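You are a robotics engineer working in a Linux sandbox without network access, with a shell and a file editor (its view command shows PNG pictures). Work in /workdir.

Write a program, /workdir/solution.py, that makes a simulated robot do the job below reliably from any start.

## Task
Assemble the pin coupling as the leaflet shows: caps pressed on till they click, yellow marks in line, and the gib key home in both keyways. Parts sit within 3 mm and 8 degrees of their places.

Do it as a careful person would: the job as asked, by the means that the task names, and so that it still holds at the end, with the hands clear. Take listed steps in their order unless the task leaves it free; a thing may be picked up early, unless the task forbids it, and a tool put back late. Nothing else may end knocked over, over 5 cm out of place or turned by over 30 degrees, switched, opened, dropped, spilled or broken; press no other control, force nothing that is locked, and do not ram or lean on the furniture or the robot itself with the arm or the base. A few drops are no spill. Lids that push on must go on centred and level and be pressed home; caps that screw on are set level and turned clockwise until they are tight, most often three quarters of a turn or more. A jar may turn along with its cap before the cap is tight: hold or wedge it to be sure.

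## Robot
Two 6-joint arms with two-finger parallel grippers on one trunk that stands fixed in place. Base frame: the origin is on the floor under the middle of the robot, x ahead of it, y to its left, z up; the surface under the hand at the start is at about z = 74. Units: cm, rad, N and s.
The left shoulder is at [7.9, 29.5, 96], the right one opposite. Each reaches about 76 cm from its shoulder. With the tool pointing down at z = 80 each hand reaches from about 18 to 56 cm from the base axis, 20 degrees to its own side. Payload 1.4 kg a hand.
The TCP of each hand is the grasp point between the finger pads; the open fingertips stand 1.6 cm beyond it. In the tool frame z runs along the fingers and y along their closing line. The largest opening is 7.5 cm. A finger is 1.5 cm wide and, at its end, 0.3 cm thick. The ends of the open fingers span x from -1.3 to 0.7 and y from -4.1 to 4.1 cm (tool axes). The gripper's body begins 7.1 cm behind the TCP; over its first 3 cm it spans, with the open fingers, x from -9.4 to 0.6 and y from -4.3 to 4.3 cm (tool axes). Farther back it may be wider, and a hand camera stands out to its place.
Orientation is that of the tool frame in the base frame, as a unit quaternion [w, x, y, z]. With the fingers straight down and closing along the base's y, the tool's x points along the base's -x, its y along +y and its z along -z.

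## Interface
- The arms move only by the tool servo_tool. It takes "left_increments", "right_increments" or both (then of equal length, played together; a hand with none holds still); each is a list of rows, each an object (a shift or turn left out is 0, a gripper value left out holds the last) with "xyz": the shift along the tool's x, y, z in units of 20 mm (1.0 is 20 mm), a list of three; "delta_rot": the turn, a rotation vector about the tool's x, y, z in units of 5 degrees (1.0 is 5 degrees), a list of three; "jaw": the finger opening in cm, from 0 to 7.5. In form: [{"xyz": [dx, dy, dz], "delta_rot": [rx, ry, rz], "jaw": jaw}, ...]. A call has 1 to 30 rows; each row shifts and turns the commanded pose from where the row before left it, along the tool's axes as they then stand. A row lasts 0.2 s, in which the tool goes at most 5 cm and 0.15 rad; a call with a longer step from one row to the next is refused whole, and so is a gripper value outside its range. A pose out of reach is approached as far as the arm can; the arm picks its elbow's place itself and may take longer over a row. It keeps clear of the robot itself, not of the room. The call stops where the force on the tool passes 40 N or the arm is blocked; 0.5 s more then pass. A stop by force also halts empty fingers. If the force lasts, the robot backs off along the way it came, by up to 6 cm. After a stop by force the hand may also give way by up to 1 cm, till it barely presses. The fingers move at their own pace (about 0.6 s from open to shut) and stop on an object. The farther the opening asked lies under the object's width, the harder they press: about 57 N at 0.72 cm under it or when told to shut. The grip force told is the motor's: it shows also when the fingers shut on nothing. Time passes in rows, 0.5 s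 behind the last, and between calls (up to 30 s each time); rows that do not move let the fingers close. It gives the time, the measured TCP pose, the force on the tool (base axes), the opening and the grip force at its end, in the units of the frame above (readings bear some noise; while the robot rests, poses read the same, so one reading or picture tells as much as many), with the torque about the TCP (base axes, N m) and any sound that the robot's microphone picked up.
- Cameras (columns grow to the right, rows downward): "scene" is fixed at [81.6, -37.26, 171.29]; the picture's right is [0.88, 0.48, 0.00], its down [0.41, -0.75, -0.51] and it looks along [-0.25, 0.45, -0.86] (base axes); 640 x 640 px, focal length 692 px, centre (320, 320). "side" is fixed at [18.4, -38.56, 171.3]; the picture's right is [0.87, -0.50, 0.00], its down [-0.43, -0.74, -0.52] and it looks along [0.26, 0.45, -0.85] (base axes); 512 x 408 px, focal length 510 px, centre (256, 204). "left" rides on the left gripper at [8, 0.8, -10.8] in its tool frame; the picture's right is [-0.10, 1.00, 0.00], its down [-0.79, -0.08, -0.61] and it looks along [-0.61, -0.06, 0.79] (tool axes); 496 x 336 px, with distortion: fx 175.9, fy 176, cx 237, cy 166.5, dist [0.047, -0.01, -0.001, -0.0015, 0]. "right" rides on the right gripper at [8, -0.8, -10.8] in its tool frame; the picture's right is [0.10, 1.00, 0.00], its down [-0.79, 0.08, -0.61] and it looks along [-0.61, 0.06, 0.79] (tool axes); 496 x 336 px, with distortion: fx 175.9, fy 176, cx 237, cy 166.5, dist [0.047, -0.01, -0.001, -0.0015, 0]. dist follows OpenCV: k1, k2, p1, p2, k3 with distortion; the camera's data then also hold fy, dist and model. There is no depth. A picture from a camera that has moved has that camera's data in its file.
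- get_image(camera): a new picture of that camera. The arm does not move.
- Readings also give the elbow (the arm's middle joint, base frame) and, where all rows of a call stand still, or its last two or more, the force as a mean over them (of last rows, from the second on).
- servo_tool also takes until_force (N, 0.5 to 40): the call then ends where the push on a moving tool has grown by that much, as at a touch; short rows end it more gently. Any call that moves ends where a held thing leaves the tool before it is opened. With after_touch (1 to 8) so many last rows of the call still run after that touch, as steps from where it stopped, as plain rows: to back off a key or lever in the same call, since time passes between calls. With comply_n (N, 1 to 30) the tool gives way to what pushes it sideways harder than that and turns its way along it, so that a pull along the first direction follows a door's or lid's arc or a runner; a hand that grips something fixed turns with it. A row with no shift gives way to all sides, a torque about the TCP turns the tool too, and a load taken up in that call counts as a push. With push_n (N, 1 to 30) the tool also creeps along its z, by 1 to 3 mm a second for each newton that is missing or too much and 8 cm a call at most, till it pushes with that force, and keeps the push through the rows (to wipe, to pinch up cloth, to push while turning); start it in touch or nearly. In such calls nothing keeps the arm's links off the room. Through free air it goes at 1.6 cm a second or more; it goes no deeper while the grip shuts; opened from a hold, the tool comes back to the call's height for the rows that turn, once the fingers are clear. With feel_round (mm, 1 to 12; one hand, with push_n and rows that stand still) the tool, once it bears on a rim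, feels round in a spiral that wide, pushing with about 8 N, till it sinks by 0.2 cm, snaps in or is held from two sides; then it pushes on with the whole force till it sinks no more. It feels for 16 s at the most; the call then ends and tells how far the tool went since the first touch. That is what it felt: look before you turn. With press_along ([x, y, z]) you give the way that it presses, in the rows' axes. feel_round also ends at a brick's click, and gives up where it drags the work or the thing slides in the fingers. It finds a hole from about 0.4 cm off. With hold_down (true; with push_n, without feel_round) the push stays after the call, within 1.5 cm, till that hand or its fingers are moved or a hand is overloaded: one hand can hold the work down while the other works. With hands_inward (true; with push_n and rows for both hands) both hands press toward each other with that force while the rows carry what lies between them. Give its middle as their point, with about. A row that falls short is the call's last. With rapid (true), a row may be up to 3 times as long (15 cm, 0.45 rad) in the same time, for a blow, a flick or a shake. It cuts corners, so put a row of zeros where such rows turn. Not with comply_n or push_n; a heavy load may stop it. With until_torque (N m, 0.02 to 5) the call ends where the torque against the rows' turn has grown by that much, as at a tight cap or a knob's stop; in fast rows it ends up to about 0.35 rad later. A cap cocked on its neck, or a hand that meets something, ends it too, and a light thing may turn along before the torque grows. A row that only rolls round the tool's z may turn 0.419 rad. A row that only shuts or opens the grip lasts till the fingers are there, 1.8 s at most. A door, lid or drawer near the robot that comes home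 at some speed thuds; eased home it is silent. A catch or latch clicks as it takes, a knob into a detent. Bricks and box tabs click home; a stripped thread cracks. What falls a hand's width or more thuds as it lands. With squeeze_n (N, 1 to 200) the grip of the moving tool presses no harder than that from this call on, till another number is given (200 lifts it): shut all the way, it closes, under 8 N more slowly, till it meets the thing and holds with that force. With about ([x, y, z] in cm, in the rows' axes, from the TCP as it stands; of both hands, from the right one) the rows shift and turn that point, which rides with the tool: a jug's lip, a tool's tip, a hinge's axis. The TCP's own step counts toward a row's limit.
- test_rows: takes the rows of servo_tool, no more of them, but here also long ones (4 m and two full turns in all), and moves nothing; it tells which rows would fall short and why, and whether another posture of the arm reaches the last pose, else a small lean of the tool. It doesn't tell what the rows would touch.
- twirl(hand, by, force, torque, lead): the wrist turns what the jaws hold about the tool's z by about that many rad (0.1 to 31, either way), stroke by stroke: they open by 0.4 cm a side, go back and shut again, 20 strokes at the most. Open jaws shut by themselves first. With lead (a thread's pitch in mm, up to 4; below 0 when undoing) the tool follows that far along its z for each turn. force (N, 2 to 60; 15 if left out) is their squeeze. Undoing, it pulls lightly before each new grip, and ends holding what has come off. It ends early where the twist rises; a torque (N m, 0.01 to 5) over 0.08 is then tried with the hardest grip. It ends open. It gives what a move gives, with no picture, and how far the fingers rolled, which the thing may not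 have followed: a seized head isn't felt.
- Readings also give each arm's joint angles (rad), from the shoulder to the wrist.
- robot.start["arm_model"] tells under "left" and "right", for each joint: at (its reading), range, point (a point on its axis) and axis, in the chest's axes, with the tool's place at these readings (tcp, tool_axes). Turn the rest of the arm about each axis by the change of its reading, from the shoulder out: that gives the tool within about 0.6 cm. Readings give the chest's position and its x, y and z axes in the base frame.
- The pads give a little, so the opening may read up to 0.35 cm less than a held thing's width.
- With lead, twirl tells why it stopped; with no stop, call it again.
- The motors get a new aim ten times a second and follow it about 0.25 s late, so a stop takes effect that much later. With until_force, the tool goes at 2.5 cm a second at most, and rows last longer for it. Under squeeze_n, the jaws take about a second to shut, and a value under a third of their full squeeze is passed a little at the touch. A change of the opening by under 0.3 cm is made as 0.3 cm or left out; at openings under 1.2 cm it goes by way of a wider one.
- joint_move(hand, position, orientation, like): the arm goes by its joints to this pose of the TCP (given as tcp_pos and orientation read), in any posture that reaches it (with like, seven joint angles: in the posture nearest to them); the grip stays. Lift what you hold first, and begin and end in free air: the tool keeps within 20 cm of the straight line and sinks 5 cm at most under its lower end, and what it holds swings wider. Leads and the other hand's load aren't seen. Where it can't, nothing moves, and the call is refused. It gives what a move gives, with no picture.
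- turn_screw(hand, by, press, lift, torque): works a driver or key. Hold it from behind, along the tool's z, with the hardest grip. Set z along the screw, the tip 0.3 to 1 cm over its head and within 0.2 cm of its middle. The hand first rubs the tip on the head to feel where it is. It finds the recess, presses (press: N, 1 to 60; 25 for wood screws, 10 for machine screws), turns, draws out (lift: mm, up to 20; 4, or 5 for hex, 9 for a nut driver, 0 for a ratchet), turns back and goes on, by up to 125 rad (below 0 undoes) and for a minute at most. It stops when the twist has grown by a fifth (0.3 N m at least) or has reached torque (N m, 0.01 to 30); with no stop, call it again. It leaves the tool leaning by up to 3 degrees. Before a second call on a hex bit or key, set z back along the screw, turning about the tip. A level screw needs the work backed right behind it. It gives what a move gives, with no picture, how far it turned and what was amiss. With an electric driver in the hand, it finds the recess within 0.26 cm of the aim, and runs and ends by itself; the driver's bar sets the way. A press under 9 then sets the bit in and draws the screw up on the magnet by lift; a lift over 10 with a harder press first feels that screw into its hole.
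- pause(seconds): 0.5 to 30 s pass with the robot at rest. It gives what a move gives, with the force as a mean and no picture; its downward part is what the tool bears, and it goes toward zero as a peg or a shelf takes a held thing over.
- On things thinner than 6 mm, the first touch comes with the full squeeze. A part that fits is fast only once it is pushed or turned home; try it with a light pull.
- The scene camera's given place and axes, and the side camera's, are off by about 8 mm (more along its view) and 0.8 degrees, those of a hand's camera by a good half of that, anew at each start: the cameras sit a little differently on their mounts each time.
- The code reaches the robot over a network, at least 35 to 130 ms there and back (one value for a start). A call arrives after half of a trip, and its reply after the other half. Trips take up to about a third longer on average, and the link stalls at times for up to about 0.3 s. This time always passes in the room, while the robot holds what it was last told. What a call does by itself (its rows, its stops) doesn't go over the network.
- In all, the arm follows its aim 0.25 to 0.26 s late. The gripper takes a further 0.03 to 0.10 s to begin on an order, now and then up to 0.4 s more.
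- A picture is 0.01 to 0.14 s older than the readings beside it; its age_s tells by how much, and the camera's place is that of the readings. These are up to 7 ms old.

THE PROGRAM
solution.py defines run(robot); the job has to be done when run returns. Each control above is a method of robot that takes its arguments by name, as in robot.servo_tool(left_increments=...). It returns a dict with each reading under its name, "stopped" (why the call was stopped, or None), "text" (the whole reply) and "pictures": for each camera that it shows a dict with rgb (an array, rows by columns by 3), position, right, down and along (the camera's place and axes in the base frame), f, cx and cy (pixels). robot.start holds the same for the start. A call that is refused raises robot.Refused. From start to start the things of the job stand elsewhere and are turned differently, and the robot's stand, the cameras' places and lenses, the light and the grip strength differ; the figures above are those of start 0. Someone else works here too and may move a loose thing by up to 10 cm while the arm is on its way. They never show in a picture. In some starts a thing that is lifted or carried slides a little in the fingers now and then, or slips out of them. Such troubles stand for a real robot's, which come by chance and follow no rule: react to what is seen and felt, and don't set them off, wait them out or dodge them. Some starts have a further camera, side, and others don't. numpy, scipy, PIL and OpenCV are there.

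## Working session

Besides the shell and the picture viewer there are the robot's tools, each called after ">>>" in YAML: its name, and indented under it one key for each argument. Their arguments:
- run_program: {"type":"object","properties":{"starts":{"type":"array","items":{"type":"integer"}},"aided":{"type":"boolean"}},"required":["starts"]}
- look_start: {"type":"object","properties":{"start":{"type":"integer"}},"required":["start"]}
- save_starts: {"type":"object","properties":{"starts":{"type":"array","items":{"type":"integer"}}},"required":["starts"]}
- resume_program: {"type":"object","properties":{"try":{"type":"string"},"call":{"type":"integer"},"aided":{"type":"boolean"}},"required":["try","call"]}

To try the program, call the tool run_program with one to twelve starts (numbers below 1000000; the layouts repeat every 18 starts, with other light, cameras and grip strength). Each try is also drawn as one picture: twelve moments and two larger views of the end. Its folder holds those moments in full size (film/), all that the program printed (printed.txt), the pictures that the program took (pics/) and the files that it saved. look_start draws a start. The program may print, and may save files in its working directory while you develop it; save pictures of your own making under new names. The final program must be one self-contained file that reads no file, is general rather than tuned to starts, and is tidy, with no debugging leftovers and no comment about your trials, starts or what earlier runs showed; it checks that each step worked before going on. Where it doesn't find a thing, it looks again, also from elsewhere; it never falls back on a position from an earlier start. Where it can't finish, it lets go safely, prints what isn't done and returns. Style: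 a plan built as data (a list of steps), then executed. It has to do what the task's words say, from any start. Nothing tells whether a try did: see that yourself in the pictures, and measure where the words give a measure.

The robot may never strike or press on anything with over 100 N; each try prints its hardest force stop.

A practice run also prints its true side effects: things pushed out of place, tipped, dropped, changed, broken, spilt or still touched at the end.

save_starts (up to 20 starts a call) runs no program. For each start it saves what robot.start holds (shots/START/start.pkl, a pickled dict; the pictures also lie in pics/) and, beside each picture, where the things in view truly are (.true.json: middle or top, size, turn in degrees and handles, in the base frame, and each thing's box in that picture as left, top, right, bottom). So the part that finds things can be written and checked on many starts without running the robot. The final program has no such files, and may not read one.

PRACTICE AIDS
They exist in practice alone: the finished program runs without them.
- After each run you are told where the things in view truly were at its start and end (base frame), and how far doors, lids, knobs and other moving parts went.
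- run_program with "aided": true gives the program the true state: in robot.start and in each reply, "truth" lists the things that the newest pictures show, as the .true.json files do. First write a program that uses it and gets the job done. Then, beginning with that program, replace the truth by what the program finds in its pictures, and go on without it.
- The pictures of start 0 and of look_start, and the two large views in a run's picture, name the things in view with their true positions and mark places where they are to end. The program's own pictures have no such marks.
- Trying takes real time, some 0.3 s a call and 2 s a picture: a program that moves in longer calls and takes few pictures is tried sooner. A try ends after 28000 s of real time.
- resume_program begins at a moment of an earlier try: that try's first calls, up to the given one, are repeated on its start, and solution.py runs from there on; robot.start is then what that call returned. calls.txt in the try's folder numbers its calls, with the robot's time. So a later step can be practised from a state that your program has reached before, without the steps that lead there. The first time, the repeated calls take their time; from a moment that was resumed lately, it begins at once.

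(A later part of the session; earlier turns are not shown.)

```bash
cd /workdir; ls; wc -l p/*.py dev/*.py; cat v/rp1.txt v/rp2.txt | tail -20; ps aux | grep python | head
```

```text
ana.py
build.py
dev
dimfit.py
lg.py
off.py
p
pics
plot.py
rp.py
runs
shots
solution.py
src
start0
t1.py
t10.py
t11.py
t12.py
t13.py
t14.py
t15.py
t16.py
t17.py
t18.py
t19.py
t2.py
t20.py
t21.py
t22.py
t23.py
t24.py
t25.py
t26.py
t3.py
t4.py
t5.py
t6.py
t7.py
t8.py
t9.py
tools.py
v
    17 p/00_head.py
    88 p/10_geo.py
    72 p/20_kin.py
   183 p/30_shape.py
   167 p/40_parts.py
   231 p/50_view.py
   215 p/60_belief.py
   109 p/70_scene.py
   199 p/72_search.py
   100 p/74_room.py
   185 p/76_grips.py
    96 p/80_motion.py
   105 p/84_lookout.py
   186 p/88_work.py
    42 p/90_plan.py
    20 dev/goon.py
    47 dev/log.py
    23 dev/rec.py
     1 dev/short.py
    23 dev/small.py
    24 dev/survey.py
  2133 total
runs/010_start36 ok
runs/010_start2 ok
runs/010_start39 ok
runs/010_start41 ok
runs/010_start43 ok
agent     4437  0.0  0.0   4320  2648 ?        S    15:45   0:00 grep python
```

```bash
cd /workdir; cat p/00_head.py p/10_geo.py p/20_kin.py p/30_shape.py p/40_parts.py
```

```text
"""Assembles the pin coupling in the leaflet's order.

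One Kalman filter holds the poses of all things and cameras and the arms' own errors. It is fed by
fitting the things' outlines to the pictures. Each part is gripped, lined up over its seat by sight,
pushed home and looked at again before the next step. Lengths are in cm, angles in rad.
"""
import math
from dataclasses import dataclass
from functools import cached_property, lru_cache

import cv2
import numpy as np
from scipy.linalg import block_diag
from scipy.spatial import ConvexHull
from scipy.spatial.distance import cdist
from scipy.spatial.transform import Rotation

rad, deg = math.radians, math.degrees
norm = np.linalg.norm
X, Y, Z = np.eye(3)


# ---------------------------------------------------------------- poses (4 x 4, cm)

def turn(v):
    return cv2.Rodrigues(np.array(v, float))[0]


def turn_of(R):
    return Rotation.from_matrix(R).as_rotvec()


def pose(p=(0, 0, 0), R=None):
    T = np.eye(4)
    T[:3, 3] = p
    if R is not None:
        T[:3, :3] = R
    return T


def inv(T):
    return pose(-T[:3, :3].T @ T[:3, 3], T[:3, :3].T)


def carry(T, points):
    return np.asarray(points, float) @ T[:3, :3].T + T[:3, 3]


def twist(d):
    """The small motion with the shift d[:3] and the rotation vector d[3:]."""
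    return pose(d[:3], turn(d[3:]))


def twist_of(T):
    return np.r_[T[:3, 3], turn_of(T[:3, :3])]


def shifted(T, by):
    return pose(T[:3, 3] + by, T[:3, :3])


def unit(v):
    return v / np.maximum(norm(v, axis=-1, keepdims=True), 1e-9)


def wrap(a):
    return (a + math.pi) % (2 * math.pi) - math.pi


def adjoint(T):
    """Takes a twist in the frame T to the same twist in T's parent frame."""
    A = np.zeros((6, 6))
    A[:3, :3] = A[3:, 3:] = T[:3, :3]
    A[:3, 3:] = np.cross(T[:3, 3], T[:3, :3].T).T
    return A


def ramp(x, low, high):
    return np.clip((x - low) / (high - low), 0, 1)


def angle_between(a, b):
    return math.atan2(norm(np.cross(a, b)), a @ b)


def azimuth(v):
    return math.atan2(v[1], v[0])


def spread_of(*sigmas):
    """A covariance of twists, from three deviations in cm and three in degrees."""
    return np.diag(np.r_[sigmas[:3], np.radians(sigmas[3:])] ** 2)


def spread_in(T, spread):
    """The covariance of a twist in the frame T, as one in T's parent frame."""
    return adjoint(T) @ spread @ adjoint(T).T


@lru_cache(maxsize=300)
def disc(radius, step):
    """The points of a square grid that lie in a circle."""
    g = np.arange(-int(radius / step), int(radius / step) + 1) * step
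    points = np.stack(np.meshgrid(g, g), -1).reshape(-1, 2)
    return points[norm(points, axis=1) <= radius + 1e-9]


# ---------------------------------------------------------------- the arms' geometry

SIDES = {"left": 1, "right": -1}
LINKS = (((6, 0, 96), Z, 0), ((2, 0, 0), Y, 0), ((0, 0, 26.4), Y, -math.pi / 2),
         ((24.5, 0, 6), Y, -math.pi / 2), ((0, 0, -7.4), X, 0), ((0, 0, 0), Z, 0))
UPPER_ARM, FOREARM, FOREARM_BEND = 26.4, math.hypot(24.5, 6), math.atan2(6, 24.5)
WRIST_TO_TCP = np.array([4.4, 0, 16.63])
LOW = np.array([-2.58, -1.53, 0.30, -1.53, -1.53, -2.05])
HIGH = np.array([2.58, 2.05, 3.05, 1.53, 1.53, 2.05])
DOWN = np.diag([-1.0, 1.0, -1.0])


def root_of(side):
    return np.array([6.0, 30.0 * side, 96.0])


def chain(side, q):
    """The tool's pose at the joint angles q, and each joint's place and axis."""
    p, R, places, axes = 30.0 * side * Y, np.eye(3), [], []
    for (link, axis, zero), angle in zip(LINKS, q):
        p = p + R @ link
        R = R @ turn(axis * (angle + zero))
        places.append(p)
        axes.append(R @ axis)
    return pose(p + R @ DOWN @ WRIST_TO_TCP, R @ DOWN), np.array(places), np.array(axes)


def angles_of(side, T):
    """The joint angles for a tool pose. Beyond the arm's length the elbow comes out under its limit."""
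    wrist = T[:3, 3] - T[:3, :3] @ WRIST_TO_TCP - root_of(side)
    swing = azimuth(wrist)
    M = turn(-swing * Z) @ T[:3, :3] @ DOWN
    pitch = math.atan2(M[0, 2], M[2, 2])
    u, v = math.hypot(*wrist[:2]) - 2 + 7.4 * math.sin(pitch), wrist[2] + 7.4 * math.cos(pitch)
    c = (u * u + v * v - UPPER_ARM ** 2 - FOREARM ** 2) / (2 * UPPER_ARM * FOREARM)
    bend = math.acos(max(c, -1)) if c <= 1 else -1.0
    shoulder = math.atan2(u, v) - math.atan2(FOREARM * math.sin(bend), UPPER_ARM + FOREARM * math.cos(bend))
    elbow = bend + FOREARM_BEND
    return np.array([swing, shoulder, elbow, pitch - shoulder - elbow + math.pi,
                     -math.asin(np.clip(M[1, 2], -1, 1)), math.atan2(M[1, 0], M[1, 1])])


def leeway(q):
    """How far the joints are from their limits."""
    return min((q - LOW).min(), (HIGH - q).min())


def attitude(heading, tilt):
    """The fingers point down and, by tilt, toward the heading; they close on a level line across it."""
    return turn(heading * Z) @ turn(-tilt * Y) @ DOWN


def tilt_of(T):
    return math.atan2(-T[2, 0], -T[2, 2])


def sag_rates(places, axes, tool):
    """The weight's torque on joints 2 to 5, each as a share of its usual size."""
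    masses = np.array([1.2, 1.0, 0.45, 0.4, 0.7])
    centres = np.array([places[1:3].mean(0), places[2:4].mean(0), places[3:5].mean(0),
                        places[4], carry(tool, (-4.4, 0, -9.6))])
    torques = [0.098 * masses[j - 1:] @ np.cross(centres[j - 1:] - places[j], -Z) @ axes[j] for j in range(1, 5)]
    return np.array(torques) / (8, 5, 1, 1)


def mount_of(side):
    """The hand camera's nominal pose in the tool frame."""
    along = unit(np.array([-0.609, -0.060 * side, 0.791]))
    right = unit(np.cross(along, Z))
    return pose((8, 0.8 * side, -10.8), np.c_[right, np.cross(along, right), along])


# ---------------------------------------------------------------- shapes

class Drum:
    """An upright cylinder, less its holes."""

    def __init__(self, r, z0, z1, at=(0, 0), holes=()):
        self.r, self.z0, self.z1, self.at, self.holes = r, z0, z1, np.array(at, float), holes
        a = np.linspace(0, 2 * math.pi, 24, endpoint=False)
        ring = self.at + r * np.c_[np.cos(a), np.sin(a)]
        self.corners = np.vstack([np.c_[ring, np.full(len(a), z)] for z in (z0, z1)])

    def span(self, o, d, grow):
        """Where the rays from o along d enter and leave."""
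        x, y, (dx, dy, dz) = o[:, 0] - self.at[0], o[:, 1] - self.at[1], d.T + 1e-11
        a, b = dx * dx + dy * dy, x * dx + y * dy
        square = b * b - a * (x * x + y * y - (self.r + grow) ** 2)
        root = np.sqrt(np.maximum(square, 0))
        u, v = (self.z0 - grow - o[:, 2]) / dz, (self.z1 + grow - o[:, 2]) / dz
        near = np.maximum((-b - root) / a, np.minimum(u, v))
        far = np.minimum((-b + root) / a, np.maximum(u, v))
        return near, np.where(square > 0, far, near - 1)

    def distance(self, p):
        side = norm(p[:, :2] - self.at, axis=1) - self.r
        ends = np.maximum(self.z0 - p[:, 2], p[:, 2] - self.z1)
        return np.where((side > 0) & (ends > 0), np.hypot(side, ends), np.maximum(side, ends))


class Hull:
    """The convex hull of some corners."""

    holes = ()

    def __init__(self, corners):
        self.corners = np.array(corners, float)
        self.planes = np.unique(ConvexHull(self.corners).equations.round(6), axis=0)

    def span(self, o, d, grow):
        rate = self.planes[:, :3] @ d.T + 1e-11
        t = (grow - self.planes[:, 3:] - self.planes[:, :3] @ o.T) / rate
        return np.where(rate < 0, t, -1e9).max(0), np.where(rate > 0, t, 1e9).min(0)

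    def distance(self, p):
        return (self.planes[:, :3] @ p.T + self.planes[:, 3:]).max(0)


def block(xs, ys, zs):
    return Hull([(x, y, z) for x in xs for y in ys for z in zs])


def points_along(a, b, step):
    """Points about a step apart on a line, each with the line's direction."""
    length = math.dist(a, b)
    n = max(1, int(length / step))
    return np.concatenate([a, (b - a) / length]) + np.outer((np.arange(n) + 0.5) / n, np.concatenate([b - a, (0, 0, 0)]))


def skin_of(solid, step):
    """Points about a step apart all over a solid, its corners among them."""
    points = [solid.corners]
    for a, b, c in solid.corners[ConvexHull(solid.corners).simplices]:
        n = int(max(norm(b - a), norm(c - a), norm(c - b)) / step) + 1
        u, v = np.triu_indices(n + 1)
        points.append(a + np.outer(u, b - a) / n + np.outer(n - v, c - a) / n)
    points = np.vstack(points)
    return points[np.unique(np.round(points / step), axis=0, return_index=True)[1]]


class Shape:
    """Solids that hide what is behind them, and the edges that they show in a picture."""

    def __init__(self, *solids, slack=-0.04):
        self.solids, self.slack = list(solids), slack
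        self.rims, self.walls, self.lines = [], [], []

    def drum(self, r, z0, z1, bevel=(0, 0), at=(0, 0), holes=(), notch=0):
        """Adds a cylinder. bevel gives the chamfers of its two rims, notch the half width of a gap toward +y."""
        self.solids.append(Drum(r, z0, z1, at, holes))
        self.walls.append((r, z0 + bevel[0], z1 - bevel[1], at, notch))
        self.rims += [(r, z1, at, 1, 1, bevel[1], notch), (r, z0, at, 1, -1, bevel[0], notch)]
        return self

    def mouth(self, r, z, at=(0, 0), up=1, bevel=0.05, notch=0):
        self.rims.append((r, z, at, -1, up, bevel, notch))
        return self

    def path(self, *points):
        self.lines += [(np.array(a, float), np.array(b, float)) for a, b in zip(points, points[1:])]
        return self

    def box(self, xs, ys, zs):
        self.solids.append(block(xs, ys, zs))
        outline = [(xs[i], ys[j]) for i, j in ((0, 0), (1, 0), (1, 1), (0, 1), (0, 0))]
        for z in zs:
            self.path(*[(x, y, z) for x, y in outline])
        for x, y in outline[1:]:
            self.path((x, y, zs[0]), (x, y, zs[1]))
        return self

    @cached_property
    def corners(self):
        return np.vstack([solid.corners for solid in self.solids])

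    @cached_property
    def middle(self):
        return (self.corners.min(0) + self.corners.max(0)) / 2

    @cached_property
    def radius(self):
        return norm(self.corners - self.middle, axis=1).max()

    @cached_property
    def skin(self):
        return np.vstack([skin_of(solid, 0.5) for solid in self.solids])

    @cached_property
    def core(self):
        """Points well inside it."""
        low, high = self.corners.min(0), self.corners.max(0)
        points = np.random.default_rng(0).uniform(low, high, (4000, 3))
        inside = self.distance(points) < -min(0.25, (high - low).min() / 4)
        for hole in [hole for solid in self.solids for hole in solid.holes]:
            inside &= hole.distance(points) > 0.1
        return points[inside][:150]

    def distance(self, p):
        return np.min([solid.distance(p) for solid in self.solids], axis=0)

    def may_hide(self, T, eye, point, radius):
        way, off = eye - point, carry(T, self.middle) - point
        return norm(off - np.clip(off @ way / (way @ way), 0, 1) * way) < self.radius + radius

    def hides(self, points, eye, grow=-0.04):
        """Which of the points the shape hides from the eye."""
        reach, hidden = norm(eye - points, axis=1), np.zeros(len(points), bool)
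        way = (eye - points) / reach[:, None]
        for solid in self.solids:
            near, far = solid.span(points, way, grow)
            near, far = np.maximum(near, 0.03), np.minimum(far, reach)
            if solid.holes and (far > near).any():
                spans = [hole.span(points, way, 0.05 + max(grow, 0)) for hole in solid.holes]
                for a, b in spans + spans[::-1]:
                    near = np.where((a <= near) & (b > near), b, near)
            hidden |= far > near
        return hidden

    @lru_cache(maxsize=500)
    def samples(self, step):
        """Points along the rims, with their radial directions and their rims' data, and points along the lines."""
        rims, lines = [np.zeros((0, 9))], [np.zeros((0, 6))]
        for r, z, at, out, up, bevel, notch in self.rims:
            n = max(10, int(2 * math.pi * r / step))
            a = (np.arange(n) + 0.5) * 2 * math.pi / n
            radial = np.c_[np.cos(a), np.sin(a), np.zeros(n)]
            p = np.r_[at, z] + r * radial
            rims.append(np.c_[p, radial, np.tile((out, up, bevel), (n, 1))][(abs(p[:, 0]) >= notch) | (p[:, 1] < 0)])
        for a, b in self.lines:
            lines.append(points_along(a, b, step))
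        return np.vstack(rims), np.vstack(lines)

    def edges(self, eye, step):
        """Points on the edges that the eye sees, their tangents, and their weights: creases count less."""
        rims, lines = self.samples(1.25 ** round(math.log(step, 1.25)))
        p, radial, (out, up, bevel) = rims[:, :3], rims[:, 3:6], rims[:, 6:].T
        flat, side = up * (eye[2] - p[:, 2]), out * ((eye - p) * radial).sum(1)
        crease, keep = (flat > 0) & (side > 0), (flat > 0) | (side > 0)
        share = np.where(crease, 0.5, (flat > 0) != (flat + side > 0))
        shown = p - (bevel * share * out)[:, None] * radial - np.outer(bevel * (1 - share) * up, Z)
        lines = [lines]
        for r, z0, z1, at, notch in self.walls:
            v = eye[:2] - at
            for sign in (1, -1) if norm(v) > 1.2 * r else ():
                a = azimuth(v) + sign * math.acos(r / norm(v))
                x, y = at[0] + r * math.cos(a), at[1] + r * math.sin(a)
                if abs(x) >= notch or y < 0:
                    lines.append(points_along(np.array([x, y, z0]), np.array([x, y, z1]), step))
        lines = np.vstack(lines)
        seen = ~self.hides(np.vstack([p[keep], lines[:, :3]]), eye)
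        tangents = np.vstack([radial[keep][:, [1, 0, 2]] * (-1, 1, 1), lines[:, 3:]])
        weights = np.concatenate([1 - 0.5 * crease[keep], np.ones(len(lines))])
        return np.vstack([shown[keep], lines[:, :3]])[seen], tangents[seen], weights[seen]


# ---------------------------------------------------------------- the things of the job
# Each has z along its axis and its origin under its foot. Marks lie toward +x, keyways toward +y.

TABLE = 74.0
PLATE_TOP, FLANGE_TOP, HUB_TOP = 0.8, 5.2, 3.4
PIN_PLACES = [(3.4 * math.cos(a), 3.4 * math.sin(a)) for a in np.radians([45, 135, 225, 315])]
RACK_PITCH = (-7.2, -2.4, 2.4, 7.2)


def marked(shape, start, z):
    return shape.path((4.8, 0.3, z), (start, 0.3, z), (start, -0.3, z), (4.8, -0.3, z))


def lower_half():
    holes = [Drum(0.53, FLANGE_TOP - 1.6, 9, at) for at in PIN_PLACES] + [Drum(1.03, FLANGE_TOP - 1, 9)]
    shape = Shape(Drum(3, PLATE_TOP, FLANGE_TOP - 1)).box((-6, 6), (-6, 6), (0, PLATE_TOP))
    shape.drum(4.9, FLANGE_TOP - 1.8, FLANGE_TOP, (0, 0.03), holes=holes).mouth(1.0, FLANGE_TOP, bevel=0.06)
    for at in PIN_PLACES:
        shape.mouth(0.5, FLANGE_TOP, at, bevel=0.06)
        shape.solids.append(Drum(0.7, PLATE_TOP, PLATE_TOP + 0.5, 4.8 * np.sign(at)))
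    return marked(shape, 3.52, FLANGE_TOP)


def upper_half():
    shape = Shape().drum(4.9, 0, 1.4, (0.05, 0.05), holes=[Drum(1.15, -1, 3, at) for at in PIN_PLACES])
    shape.drum(1.9, 1.4, HUB_TOP, (0, 0.05), holes=[Drum(1.02, 1, 4), block((-0.33, 0.33), (0, 1.36), (1, 4))])
    for at in PIN_PLACES:
        shape.mouth(1.15, 1.4, at).mouth(1.15, 0, at, up=-1)
    shape.mouth(1.02, HUB_TOP, notch=0.36)
    shape.path((0.34, 1.02, HUB_TOP), (0.34, 1.36, HUB_TOP), (-0.34, 1.36, HUB_TOP), (-0.34, 1.02, HUB_TOP))
    return marked(shape, 3.0, 1.4)


def shaft():
    shape = Shape().drum(1.0, 0, 6.2, (0.08, 0.08), holes=[block((-0.33, 0.33), (0.68, 2), (-1, 7))], notch=0.33)
    return with_keyway(shape)


def with_keyway(shape):
    return shape.path((0.33, 0.94, 0), (0.33, 0.94, 6.2), (0.33, 0.68, 6.2),
                      (-0.33, 0.68, 6.2), (-0.33, 0.94, 6.2), (-0.33, 0.94, 0))


def gib_key():
    shape = Shape(block((-0.3, 0.3), (-0.3, 0.3), (0, 2.6)), block((-0.3, 0.3), (-0.3, 1.1), (2.5, 3.9)))
    profile = [(-0.3, 0), (0.3, 0), (0.3, 2.5), (1.1, 2.5), (1.1, 3.9), (-0.3, 3.9), (-0.3, 0)]
    for x in (-0.3, 0.3):
        shape.path(*[(x, y, z) for y, z in profile])
    for y, z in profile[1:]:
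        shape.path((-0.3, y, z), (0.3, y, z))
    return shape


def pin():
    shape = Shape().drum(0.5, 0, 1.35, (0.12, 0)).drum(0.8, 1.35, 1.8, (0.03, 0.04))
    return shape.drum(0.5, 1.8, 3.8, (0, 0.04)).drum(0.3, 3.8, 4.5, (0, 0.04))


def centring_piece():
    return Shape().drum(1.0, 0, 0.6, (0.1, 0)).drum(1.6, 0.6, 1.6, (0.05, 0.05)).drum(1.0, 1.6, 2.2, (0, 0.1))


def ring(height):
    shape = Shape().drum(1.1, 0, height, (0.04, 0.04), holes=[Drum(0.53, -1, 3)])
    return shape.mouth(0.53, height).mouth(0.53, 0, up=-1)


def rack(length, width, height, holes=(), pegs=()):
    shape = Shape().box((-length / 2, length / 2), (-width / 2, width / 2), (0, height))
    for x, r in holes:
        shape.mouth(r, height, (x, 0), bevel=0)
    shape.solids += [Drum(0.78, height, 2.0, (x, 0)) for x in pegs]
    return shape


def leaflet():
    panel = [(0, -21.2, 0), (0, 21.2, 0), (15.5, 21.2, 26.1), (15.5, -21.2, 26.1)]
    return Shape(Hull(panel + [(19.3, -21.2, 0), (19.3, 21.2, 0)])).path(*panel, panel[0])


@dataclass(eq=False)
class Kind:
    name: str
    shape: Shape
    colour: str
    count: int = 1
    rests: tuple = (0,)      # the tilts, in degrees, at which it can rest on a table
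    keyed: bool = False      # its turn about its own axis matters
    two_way: bool = False    # either end may be up
    mark: tuple = None       # where its yellow mark is
    sockets: tuple = ()      # x, z, depth and the name of what stands there
    width: float = 0         # between the fingers; 0 for what is never moved
    pinch: tuple = None      # the point between the pads
    tips: float = 0          # how high above its foot the fingertips end
    squeeze: float = 200
    wobble: float = 0.3      # by how many degrees it can lean in its seat


BASE = Kind("lower half", lower_half(), "grey", keyed=True, mark=(4.2, 0, FLANGE_TOP))
LEAFLET = Kind("leaflet", leaflet(), "grey", keyed=True)
PIN_RACK = Kind("pin rack", rack(19.0, 4.6, 2.0, [(x, 0.54) for x in RACK_PITCH]), "tan", keyed=True,
                sockets=tuple((x, 0.6, 1.4, "pin") for x in RACK_PITCH))
WASHER_RACK = Kind("washer rack", rack(18.8, 4.4, 1.17, pegs=RACK_PITCH), "tan", keyed=True,
                   sockets=tuple((x, 2.0, 0.5, "washer") for x in RACK_PITCH))
KEY_RACK = Kind("key rack", rack(19.0, 5.0, 2.0, [(-6.4, 1.04), (0, 1.04), (6.4, 0.46)]), "tan", keyed=True,
                sockets=((6.4, 0.6, 1.4, "gib key"),))
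CENTRING = Kind("centring piece", centring_piece(), "tan", rests=(0, 43, 90), two_way=True,
                width=3.2, pinch=(0, 0, 1.25), tips=0.8)
PIN = Kind("pin", pin(), "grey", 4, rests=(0, 100, 78), width=1.0, pinch=(0, 0, 2.8), tips=2.15, wobble=1.2)
WASHER = Kind("washer", ring(0.4), "tan", 4, two_way=True, width=2.2, pinch=(0, 0, 0.2), tips=-0.25)
BUFFER = Kind("buffer", ring(1.6), "dark", 4, rests=(0, 90), two_way=True,
              width=2.2, pinch=(0, 0, 0.95), tips=0.4, squeeze=20)
CAP = Kind("cap", Shape().drum(0.8, 0, 1.0, (0.03, 0.06)), "red", 4, rests=(0, 90),
           width=1.6, pinch=(0, 0, 0.6), tips=0.2, squeeze=30)
UPPER = Kind("upper half", upper_half(), "grey", keyed=True, mark=(3.9, 0, 1.4),
             width=3.8, pinch=(0, 0, 2.4), tips=1.75)
SHAFT = Kind("shaft", shaft(), "grey", rests=(0, 90), keyed=True, two_way=True,
             width=2.0, pinch=(0, 0, 4.6), tips=3.9)
KEY = Kind("gib key", gib_key(), "dark", rests=(90, -90), keyed=True, width=0.6, pinch=(0, 0.95, 3.3), tips=2.8)
KEYWAY = with_keyway(Shape(*SHAFT.shape.solids))
FIXTURES = (BASE, PIN_RACK, WASHER_RACK, KEY_RACK)
PARTS = (UPPER, SHAFT, CENTRING, PIN, BUFFER, CAP, WASHER, KEY)


# ---------------------------------------------------------------- the gripper, in the tool frame

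PAD_NEAR, PAD_FAR, PAD_END, PAD_FLARE = 0.25, -0.85, 1.6, 0.92
FINGER = ((PAD_END, -0.03, 0.28), (-1.11, 0.1, 0.77), (-4.9, 0.28, 2.35), (-7.1, 0.28, 2.35))  # z, inner y, outer y
HAND_BODY = (block((-9.4, 0.6), (-4.3, 4.3), (-10.8, -6.6)), block((-8.2, -0.6), (-3.8, 3.8), (-21, -10.8)))
HAND_CAMERA = (block((-1, 8), (-1.4, 1.4), (-12.6, -11.2)),
               Hull([(x, y, z) for y in (-2.4, 2.4) for x, z in ((8.4, -10.2), (10, -12), (8.4, -13.4), (6.8, -11.6))]))


def pad_far_edge(z):
    return PAD_FAR - PAD_FLARE * (PAD_END - z)


def finger_solids(sign, width):
    def section(z, inner, outer):
        return [(x, sign * (width / 2 + y), z) for x in (PAD_NEAR, pad_far_edge(z)) for y in (inner, outer)]
    return [Hull(section(*a) + section(*b)) for a, b in zip(FINGER, FINGER[1:])]


@lru_cache(maxsize=200)
def gripper(width):
    """Fingers and body at an opening, with the finger edges that the hand's own camera sees."""
    shape = Shape(*finger_solids(1, width), *finger_solids(-1, width), *HAND_BODY, slack=0.05)
    for sign in (1, -1):
        shape.path(*[(PAD_NEAR, sign * (width / 2 + y), z) for z, y in [(PAD_END, 0.05)] + [(f[0], f[2]) for f in FINGER[:3]]])
        shape.path(*[(pad_far_edge(z), sign * (width / 2 + y), z) for z, y, _ in FINGER[:2]])
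    return shape


@lru_cache(maxsize=1)
def hand_skin():
    """Points on the shut hand: each with the side that it moves to on opening and the room that it needs."""
    rows = []
    for sign in (1, -1):
        for solid, step in zip(finger_solids(sign, 0), (0.3, 0.6, 0.9)):
            p = skin_of(solid, step)
            rows.append(np.c_[p, np.full(len(p), sign), 0.12 + 0.06 * (PAD_END - p[:, 2])])
    for solid, step in zip(HAND_BODY + HAND_CAMERA, (1.0, 2.0, 0.8, 0.8)):
        p = skin_of(solid, step)
        rows.append(np.c_[p, np.zeros(len(p)), np.full(len(p), 0.7)])
    return np.vstack(rows)
```

```bash
cd /workdir; cat p/50_view.py p/60_belief.py
```

```text
# ---------------------------------------------------------------- pictures

EDGE_NOISE = 0.35   # pixels
SIZE_NOISE = 0.15   # pixels by which a whole outline may look too large or too small


@dataclass
class Outline:
    points: np.ndarray    # in the shape's frame
    uv: np.ndarray
    normals: np.ndarray
    weights: np.ndarray
    share: float          # how much of it is in view

    def thinned(self, most):
        some = np.linspace(0, len(self.uv) - 1, min(most, len(self.uv))).astype(int)
        return Outline(self.points[some], self.uv[some], self.normals[some], self.weights[some], self.share)


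@dataclass
class Fit:
    T: np.ndarray
    seen: np.ndarray      # the pose that suits the picture best, though it may be off along the line of sight
    H: np.ndarray         # what the picture tells of a twist from the expected pose: H twist = g
    g: np.ndarray
    rate: float           # how well the edges agree
    surprise: float       # the squared distance from the expected pose, in deviations
    loose: bool           # whether it had to be sought over more than a few pixels


class View:
    """One picture and the frame of its camera."""

    def __init__(self, picture, frame):
        self.rgb, self.frame = picture["rgb"].astype(np.float32), frame
        self.size = np.array(self.rgb.shape[1::-1])
        self.f = np.array([picture["f"], picture.get("fy", picture["f"])])
        self.c = np.array([picture["cx"], picture["cy"]]) - 0.5
        self.dist = np.array(picture.get("dist", np.zeros(5)), float)
        self.table_colour, self.fields, self.robot, self.seen = None, {}, [], {}

    @property
    def eye(self):
        return self.frame.T[:3, 3]

    def robot_shapes(self):
        return [(shape, self.frame.T @ at) for shape, at in self.robot]

    def depth(self, points):
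        return (points - self.eye) @ self.frame.T[:3, 2]

    def pixels(self, points):
        """Where points of the base frame show; those behind or far beside the camera go outside the picture."""
        q = (points - self.eye) @ self.frame.T[:3, :3]
        depth = np.maximum(np.maximum(q[..., 2], 1e-6), np.hypot(q[..., 0], q[..., 1]) / 2.2)
        x, y = q[..., 0] / depth, q[..., 1] / depth
        r2 = x * x + y * y
        k1, k2, p1, p2, k3 = self.dist
        g = 1 + r2 * (k1 + r2 * (k2 + r2 * k3))
        return np.stack([x * g + 2 * p1 * x * y + p2 * (r2 + 2 * x * x),
                         y * g + 2 * p2 * x * y + p1 * (r2 + 2 * y * y)], -1) * self.f + self.c

    def on_plane(self, uv, z):
        K = np.array([[self.f[0], 0, self.c[0]], [0, self.f[1], self.c[1]], [0, 0, 1]])
        flat = cv2.undistortPoints(np.array(uv, float).reshape(-1, 1, 2), K, self.dist).reshape(-1, 2)
        rays = np.c_[flat, np.ones(len(flat))] @ self.frame.T[:3, :3].T
        return self.eye + rays * ((z - self.eye[2]) / np.minimum(rays[:, 2], -1e-3))[:, None]

    def scale(self, point):
        """Pixels to a centimetre at that point."""
        return self.f[0] / max(self.depth(point), 0.7 * norm(point - self.eye), 1.0)

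    def shows(self, uv, margin=2):
        u, v = uv[..., 0], uv[..., 1]
        return (u >= margin) & (v >= margin) & (u < self.size[0] - margin - 1) & (v < self.size[1] - margin - 1)

    @staticmethod
    def read(image, uv, how=cv2.INTER_LINEAR, border=cv2.BORDER_REPLICATE):
        grid = np.asarray(uv, np.float32).reshape(-1, uv.shape[-2], 2)
        return cv2.remap(image, grid, None, how, borderMode=border).reshape(*uv.shape[:-1], *image.shape[2:])

    def paint(self, placed, grow=0):
        """The mask of some shapes at their poses, grown by some pixels."""
        mask = np.zeros(self.rgb.shape[:2], np.uint8)
        for shape, T in placed:
            for solid in shape.solids:
                corners = carry(T, solid.corners)
                if (self.depth(corners) > 0.3).sum() > 2:
                    uv = np.round(self.pixels(corners[self.depth(corners) > 0.3]) * 8).astype(np.int32)
                    cv2.fillConvexPoly(mask, cv2.convexHull(uv), 1, shift=3)
        return cv2.dilate(mask, cv2.getStructuringElement(cv2.MORPH_ELLIPSE, (2 * grow + 1,) * 2)) > 0

    def balance(self, covered, known):
        """Takes the table's colour as the measure of all others; known is what it was in the last picture."""
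        uv = np.mgrid[4:self.size[0]:8, 4:self.size[1]:8].reshape(2, -1).T
        p = self.on_plane(uv, TABLE)
        uv = uv[(abs(p[:, 0] - 52) < 22) & (abs(p[:, 1]) < 52) & ~covered[uv[:, 1], uv[:, 0]]]
        self.table_colour = self.rgb.mean((0, 1)) if known is None else known
        if len(uv) > 40:
            colours = self.read(cv2.blur(self.rgb, (5, 5)), uv) + 1
            blue = colours[:, 2] / colours[:, 0]
            found = np.median(colours[blue > 0.93 * np.percentile(blue, 85)], axis=0)
            if known is None or found[2] / found[0] > 0.93 * known[2] / known[0]:
                self.table_colour = found

    @cached_property
    def tones(self):
        """Brightness and two hue channels, in which shadows on the table hardly show."""
        r, g, b = np.moveaxis(self.rgb * (110 / self.table_colour), -1, 0)
        return np.dstack([(r + g + b) / 3, 0.8 * (2 * r - g - b), 0.8 * (g - b)]).astype(np.float32)

    @cached_property
    def colours(self):
        """For each colour's name, how surely each pixel has it; "any" is all that is not the table."""
        r, g, b = np.moveaxis(np.log(cv2.GaussianBlur(self.rgb, (0, 0), 0.8) * (110 / self.table_colour) + 8), -1, 0)
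        shade, vivid = math.log(118) - (r + g + b) / 3, ramp(r - b, 0.42, 0.62)
        red = vivid * ramp(r - g - 0.6 * (r - b), 0.0, 0.12)
        dark = (1 - vivid) * ramp(shade, 0.55, 0.85)
        other = np.maximum(ramp(2 * r - g - b, 0.09, 0.19), ramp(shade, 0.9, 1.2))
        maps = {"any": other, "red": red, "tan": vivid - red, "dark": dark * other,
                "grey": other * (1 - vivid) * ramp(shade, 1.2, 0.9)}
        return {name: m.astype(np.float32) for name, m in maps.items()}

    def field(self, blur):
        """Edge strength (0 to 1) times the cosine and sine of twice the edge normal's angle."""
        if blur not in self.fields:
            if blur:
                self.fields[blur] = cv2.GaussianBlur(self.field(0), (0, 0), blur) * math.sqrt(1 + 0.5 * blur ** 2)
            else:
                soft = cv2.GaussianBlur(self.tones, (0, 0), 0.7)
                gx, gy = (cv2.Sobel(soft, -1, i, 1 - i) / (8 * soft[..., :1] + 240) for i in (1, 0))
                a, b = (gx * gx - gy * gy).sum(2), 2 * (gx * gy).sum(2)
                power = (gx * gx + gy * gy).sum(2)
                self.fields[0] = np.dstack([a, b]) / (power + 0.017 ** 2 + 3 * np.median(power))[..., None]
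        return self.fields[blur]

    def sees(self, points, blockers):
        seen = self.shows(self.pixels(points))
        for shape, T in blockers if seen.any() else ():
            back = inv(T)
            seen[seen] = ~shape.hides(carry(back, points[seen]), carry(back, self.eye), shape.slack)
        return seen

    def before(self, shape, T, placed):
        """Those of the placed shapes that may stand in the way of a shape at T."""
        middle = carry(T, shape.middle)
        return [(other, where) for other, where in placed if other.may_hide(where, self.eye, middle, shape.radius + 0.5)]

    def outline(self, shape, T, blockers, spacing=1.5):
        step = max(spacing / self.scale(T[:3, 3]), 0.06)
        points, tangents, weights = shape.edges(carry(inv(T), self.eye), step)
        seen = self.sees(carry(T, points), blockers)
        uv, ahead = self.pixels(carry(T, [points[seen], points[seen] + 0.01 * tangents[seen]]))
        return Outline(points[seen], uv, unit(ahead - uv)[:, ::-1] * (-1, 1), weights[seen], seen.sum() / max(len(seen), 1))

    def agreement(self, line, uv=None, blur=0):
        """How well the picture's edges follow an outline: about 1 at best, 0 by chance."""
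        uv, (x, y) = line.uv if uv is None else uv, line.normals.T
        field = self.read(self.field(blur), uv, border=cv2.BORDER_CONSTANT)
        each = field[..., 0] @ ((x * x - y * y) * line.weights) + field[..., 1] @ (2 * x * y * line.weights)
        return each / max(line.weights.sum(), 1.0)

    def nearest_edges(self, line, reach):
        """The distance along each normal to the likeliest edge, and that edge's contrast."""
        s = np.arange(-reach - 1, reach + 1.01, 0.25)
        across = line.uv[:, None] + s[None, :, None] * line.normals[:, None]
        beside = (line.normals[:, ::-1] * (1, -1))[:, None]
        profile = self.read(self.tones, np.stack([across + k * beside for k in (-0.8, 0, 0.8)]), cv2.INTER_CUBIC).mean(0)
        g, s = norm(profile[:, 4:] - profile[:, :-4], axis=2), s[2:-2]
        peak = (g[:, 1:-1] >= g[:, :-2]) & (g[:, 1:-1] >= g[:, 2:])
        merit = peak * g[:, 1:-1] ** 0.4 * np.exp(-0.5 * (s[1:-1] / reach) ** 2)
        i, k = merit.argmax(1) + 1, np.arange(len(g))
        a, b, c = g[k, i - 1], g[k, i], g[k, i + 1]
        return s[i] + np.clip(0.125 * (a - c) / np.minimum(a - 2 * b + c, -1e-6), -0.25, 0.25), b * (merit.max(1) > 0)

    def flow(self, T, points):
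        """How the pixels of points in the frame T move with a twist of that frame: points by 2 by 6."""
        uv = self.pixels(carry(T, points + 0.01 * np.eye(4, 3)[:, None]))
        shift = np.moveaxis(uv[:3] - uv[3], 0, -1) / 0.01
        return np.concatenate([shift, np.cross(points[:, None], shift)], -1)

    def pull(self, T, line, reach):
        """The normal equations, in a twist of T, that draw an outline onto the picture's edges."""
        off, contrast = self.nearest_edges(line, reach)
        J = np.einsum("nk,nkj->nj", line.normals, self.flow(T, line.points))
        w = line.weights * np.minimum(contrast / 10, 1) ** 2 / (1 + (off / (0.4 * reach)) ** 2)
        w *= 2 / math.sqrt(len(w)) / EDGE_NOISE ** 2
        return J.T @ (J * w[:, None]), J.T @ (w * off)

    def sweep(self, T, line, spread):
        """The best place for an outline among those that spread allows, and its agreement there."""
        line, centre = line.thinned(70), line.points.mean(0)
        flow = self.flow(T, np.vstack([centre, line.points]))
        doubt = flow[0] @ spread @ flow[0].T + 0.2 * np.eye(2)
        reach = math.sqrt(np.linalg.eigvalsh(doubt)[1])
        blur = 1.0 if reach < 4 else 2.0
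        offsets = disc(min(round(3.5 * reach), 40), blur)
        far = (offsets @ np.linalg.inv(doubt) * offsets).sum(1)
        twists, far = offsets[far < 12.5] @ np.linalg.solve(doubt, flow[0] @ spread), far[far < 12.5]
        moves = twists.astype(np.float32) @ flow[1:].reshape(-1, 6).T.astype(np.float32)
        scores = self.agreement(line, line.uv.astype(np.float32) + moves.reshape(len(far), -1, 2), blur) - 0.01 * far
        return T @ twist(twists[scores.argmax()]), scores.max()

    def fit(self, shape, T, spread, blockers):
        """Fits a shape that is expected at T, with spread as the covariance in its frame."""
        line = self.outline(shape, T, blockers, 2.5)
        if len(line.uv) < 8:
            return None
        ray = line.points.mean(0) - carry(inv(T), self.eye)
        ray = np.r_[ray, 0, 0, 0] * SIZE_NOISE / max(norm(line.uv.std(0)), 1.0)
        blind = np.outer(ray, ray)
        expected, spread = spread, spread + blind + spread_of(*[0.01] * 3, *[0.1] * 3)
        now, prior = self.sweep(T, line, spread)[0], np.linalg.inv(spread)
        flow = self.flow(T, line.points)
        loose = np.einsum("nki,ij,nkj->n", flow, spread, flow).max() > 2.5 ** 2
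        for reach in (4, 3, 2.5, 1.8, 1.2, 1.2) if loose else (2, 1.4, 1.2):
            line = self.outline(shape, now, blockers)
            if len(line.uv) < 8:
                return None
            H, g = self.pull(now, line, reach)
            gone = twist_of(inv(T) @ now)
            g = g + H @ gone
            best = np.linalg.solve(H + prior, g)
            now = T @ twist(best)
        soften, line = np.linalg.inv(np.eye(6) + H @ blind), self.outline(shape, now, blockers)
        if len(line.uv) < 8:
            return None
        return Fit(T @ twist(expected @ prior @ best), now, soften @ H, soften @ g,
                   self.agreement(line), best @ prior @ best, loose)


# ---------------------------------------------------------------- what is known, and how well

class Belief:
    """The joint covariance of the errors of all frames."""

    def __init__(self):
        self.P, self.members, self.stamp = np.zeros((0, 0)), [], 0

    def add(self, member, spread):
        member.at = len(self.P) + np.arange(len(spread))
        self.P = block_diag(self.P, spread)
        self.members.append(member)

    def drop(self, member):
        self.members.remove(member)
        self.P = np.delete(np.delete(self.P, member.at, 0), member.at, 1)
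        for other in self.members:
            if other.at[0] > member.at[0]:
                other.at = other.at - len(member.at)

    def loosen(self, at, spread, keep=1.0):
        self.P[at] *= np.reshape(keep, (-1, 1))
        self.P[:, at] *= keep
        self.P[np.ix_(at, at)] += spread

    def recast(self, at, A):
        """These errors are A times all the errors from now on."""
        self.P[at] = A @ self.P
        self.P[:, at] = self.P @ A.T

    def absorb(self, A, H, g):
        """Learns that H A errors = g, where H is the information."""
        PA = self.P @ A.T
        gain = PA @ np.linalg.inv(np.eye(len(H)) + H @ A @ PA)
        self.P -= gain @ H @ PA.T
        self.P = (self.P + self.P.T) / 2
        errors = gain @ g
        for member in self.members:
            member.correct(errors[member.at])
        self.stamp += 1


class Frame:
    """A pose in a parent frame, or in the base frame if there is none."""

    def __init__(self, belief, local, spread, parent=None):
        self.belief, self.local, self.parent, self.stamp = belief, local, parent, None
        belief.add(self, spread)

    @property
    def T(self):
        if self.stamp != self.belief.stamp:
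            self.world, self.stamp = self.locate(), self.belief.stamp
        return self.world

    def locate(self):
        return self.parent.T @ self.local if self.parent else self.local

    def correct(self, errors):
        self.local = self.local @ twist(errors)

    def rates(self):
        """The twist in the base frame that each error gives this frame."""
        J = self.parent.rates() if self.parent else np.zeros((6, len(self.belief.P)))
        J[:, self.at] += adjoint(self.T)
        return J

    def rates_from(self, other):
        """The same in its own frame, as seen from another."""
        return adjoint(inv(self.T)) @ (self.rates() - (other.rates() if other else 0))

    def doubt(self, other=None):
        A = self.rates_from(other)
        return A @ self.belief.P @ A.T

    def attach(self, parent):
        """From now on it moves with that parent."""
        self.belief.recast(self.at, self.rates_from(parent))
        self.local, self.parent = inv(parent.T) @ self.T if parent else self.T, parent

    def copy(self):
        """A frame that stays where this one is now."""
        twin = Frame(self.belief, self.T, np.zeros((6, 6)))
        self.belief.recast(twin.at, self.rates_from(None))
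        return twin

    def loosen(self, spread):
        self.belief.loosen(self.at, spread)

    def rebase(self, V):
        """The pose V in this frame is the frame from now on."""
        self.belief.recast(self.at, adjoint(inv(V)) @ np.eye(len(self.belief.P))[self.at])
        self.local = self.local @ V
        self.belief.stamp += 1

    def tie(self, T, sigmas, other=None):
        """Learns that it stands at T in another frame, within deviations along its own axes (inf: not at all)."""
        H = np.diag(1 / np.r_[sigmas[:3], np.radians(sigmas[3:])] ** 2)
        self.belief.absorb(self.rates_from(other), H, H @ twist_of(inv(self.T) @ (other.T @ T if other else T)))

    def reset(self, local, spread, parent=None):
        """Forgets what was known of it."""
        self.belief.loosen(self.at, spread, 0.0)
        self.local, self.parent = local, parent
        self.belief.stamp += 1


class Thing(Frame):
    def __init__(self, belief, kind, local, spread, parent=None):
        super().__init__(belief, local, spread, parent)
        self.kind, self.state, self.merit = kind, "loose" if kind.width else "fixed", 0.0
        self.turn_known = kind is not SHAFT
        self.depth = 0.0     # how far it has to be lifted to come free

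    @property
    def middle(self):
        return carry(self.T, self.kind.shape.middle)


DRIFT = np.radians([0.1, 0.12, 0.15, 0.25, 0.25, 0.25])     # how far each joint strays from the model with posture
JITTER = np.radians([0.11, 0.06, 0.06, 0.09, 0.08, 0.08])   # and from one move to the next
FRICTION = np.radians([0.04, 0.18, 0.18, 0.3, 0.2, 0.25])   # how far its reading trails the command
PLAY = np.radians([0.1, 0, 0, 0, 0, 0])                     # how far the link trails the reading


class Hand(Frame):
    """The true tool frame of one arm. Its errors: 6 joint offsets, 4 sags and 6 passing joint errors."""

    def __init__(self, belief, name, reply):
        super().__init__(belief, None, np.diag(np.r_[np.radians([2] * 6 + [1.2] * 4), DRIFT] ** 2))
        self.name, self.side = name, SIDES[name]
        self.errors, self.play, self.held = np.zeros(16), np.zeros(6), None
        self.finger_looks = 0
        self.read(reply)
        self.aim = self.q.copy()
        self.camera = Frame(belief, mount_of(self.side), spread_of(0.3, 0.3, 0.3, 0.45, 0.45, 0.45), self)

    def read(self, reply):
        w, x, y, z = reply[self.name + "_orientation"]
        tool = pose(reply[self.name + "_tcp_pos"], Rotation.from_quat([x, y, z, w]).as_matrix())
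        self.q, self.width = angles_of(self.side, tool), reply[self.name + "_grip_width"]
        self.force, self.squeeze = np.array(reply[self.name + "_ft_force"]), reply[self.name + "_finger_force"]
        self.shares = self.shares_at(self.q)
        self.belief.stamp += 1

    def shares_at(self, q):
        """How each of the arm's errors adds to each joint's angle."""
        tool, places, axes = chain(self.side, q)
        return np.c_[np.eye(6), np.eye(6)[:, 1:5] * sag_rates(places, axes, tool), np.eye(6)]

    @property
    def true_q(self):
        return self.q + self.shares @ self.errors - self.play

    def locate(self):
        tool, self.places, self.axes = chain(self.side, self.true_q)
        return tool

    def correct(self, errors):
        self.errors = self.errors + errors

    def rates(self):
        self.locate()
        J = np.zeros((6, len(self.belief.P)))
        J[:, self.at] = np.r_[np.cross(self.places, self.axes).T, self.axes.T] @ self.shares
        return J

    def stir(self, travel, strain=1.0):
        """After a move in which the joints went that far, the passing errors are known less well."""
        keep = 0.97 * math.exp(-norm(travel) / 0.6)
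        self.errors[10:] *= keep
        self.belief.loosen(self.at[10:], np.diag((1 - keep ** 2) * DRIFT ** 2 + (strain * JITTER) ** 2), keep)
        self.belief.stamp += 1

    def reading_for(self, q):
        """What the joints read, but for their play, when they truly stand at q."""
        return q - self.shares_at(q - self.shares @ self.errors) @ self.errors

    def leeway_at(self, q):
        """How far from their limits the joints read when they truly stand at q."""
        return leeway(q - self.shares @ self.errors)

    @property
    def shape(self):
        return gripper(round(self.width, 2))

    def grips(self, kind):
        return 0.7 * kind.width - 0.3 < self.width < kind.width + 0.3

    def allow_slip(self, shift, angle):
        """The held part may have slid and turned between the pads."""
        self.held.loosen(self.slip_spread(shift, angle))

    def slip_spread(self, shift, angle):
        pads = inv(self.held.local) @ pose(carry(self.held.local, self.held.kind.pinch))
        return spread_in(pads, spread_of(shift, 0.1 * shift, shift, 0.1 * angle, angle, 0.1 * angle))


def arm_balls(side, q):
    """Balls that take in an arm: x, y, z and radius."""
    tool, places, _ = chain(side, q)
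    links = [(places[1], places[2], 4.5), (places[2], places[3], 5.5), (places[3], places[4], 5.0),
             (places[4], carry(tool, (-4.4, 0, -7)), 5.5)]
    balls = [np.r_[a + (b - a) * s, r] for a, b, r in links for s in np.linspace(0, 1, int(norm(b - a) / 4) + 2)]
    hand = [(-1.5, 0, -2, 3.8), (-4.4, 4, -6.5, 4.5), (-4.4, -4, -6.5, 4.5), (3.5, 0, -12, 1.8), (8.4, 0, -11.8, 2.5)]
    return np.array(balls + [np.r_[carry(tool, b[:3]), b[3]] for b in hand])


def arm_shape(side, q):
    """An arm's links up to the wrist, roughly, in the base frame."""
    places = chain(side, q)[1]
    star = 5.0 * np.vstack([np.eye(3), -np.eye(3), unit(block((-1, 1), (-1, 1), (-1, 1)).corners)])
    return Shape(*[Hull(np.vstack([a + star, b + star])) for a, b in zip(places[1:4], places[2:5])])
```

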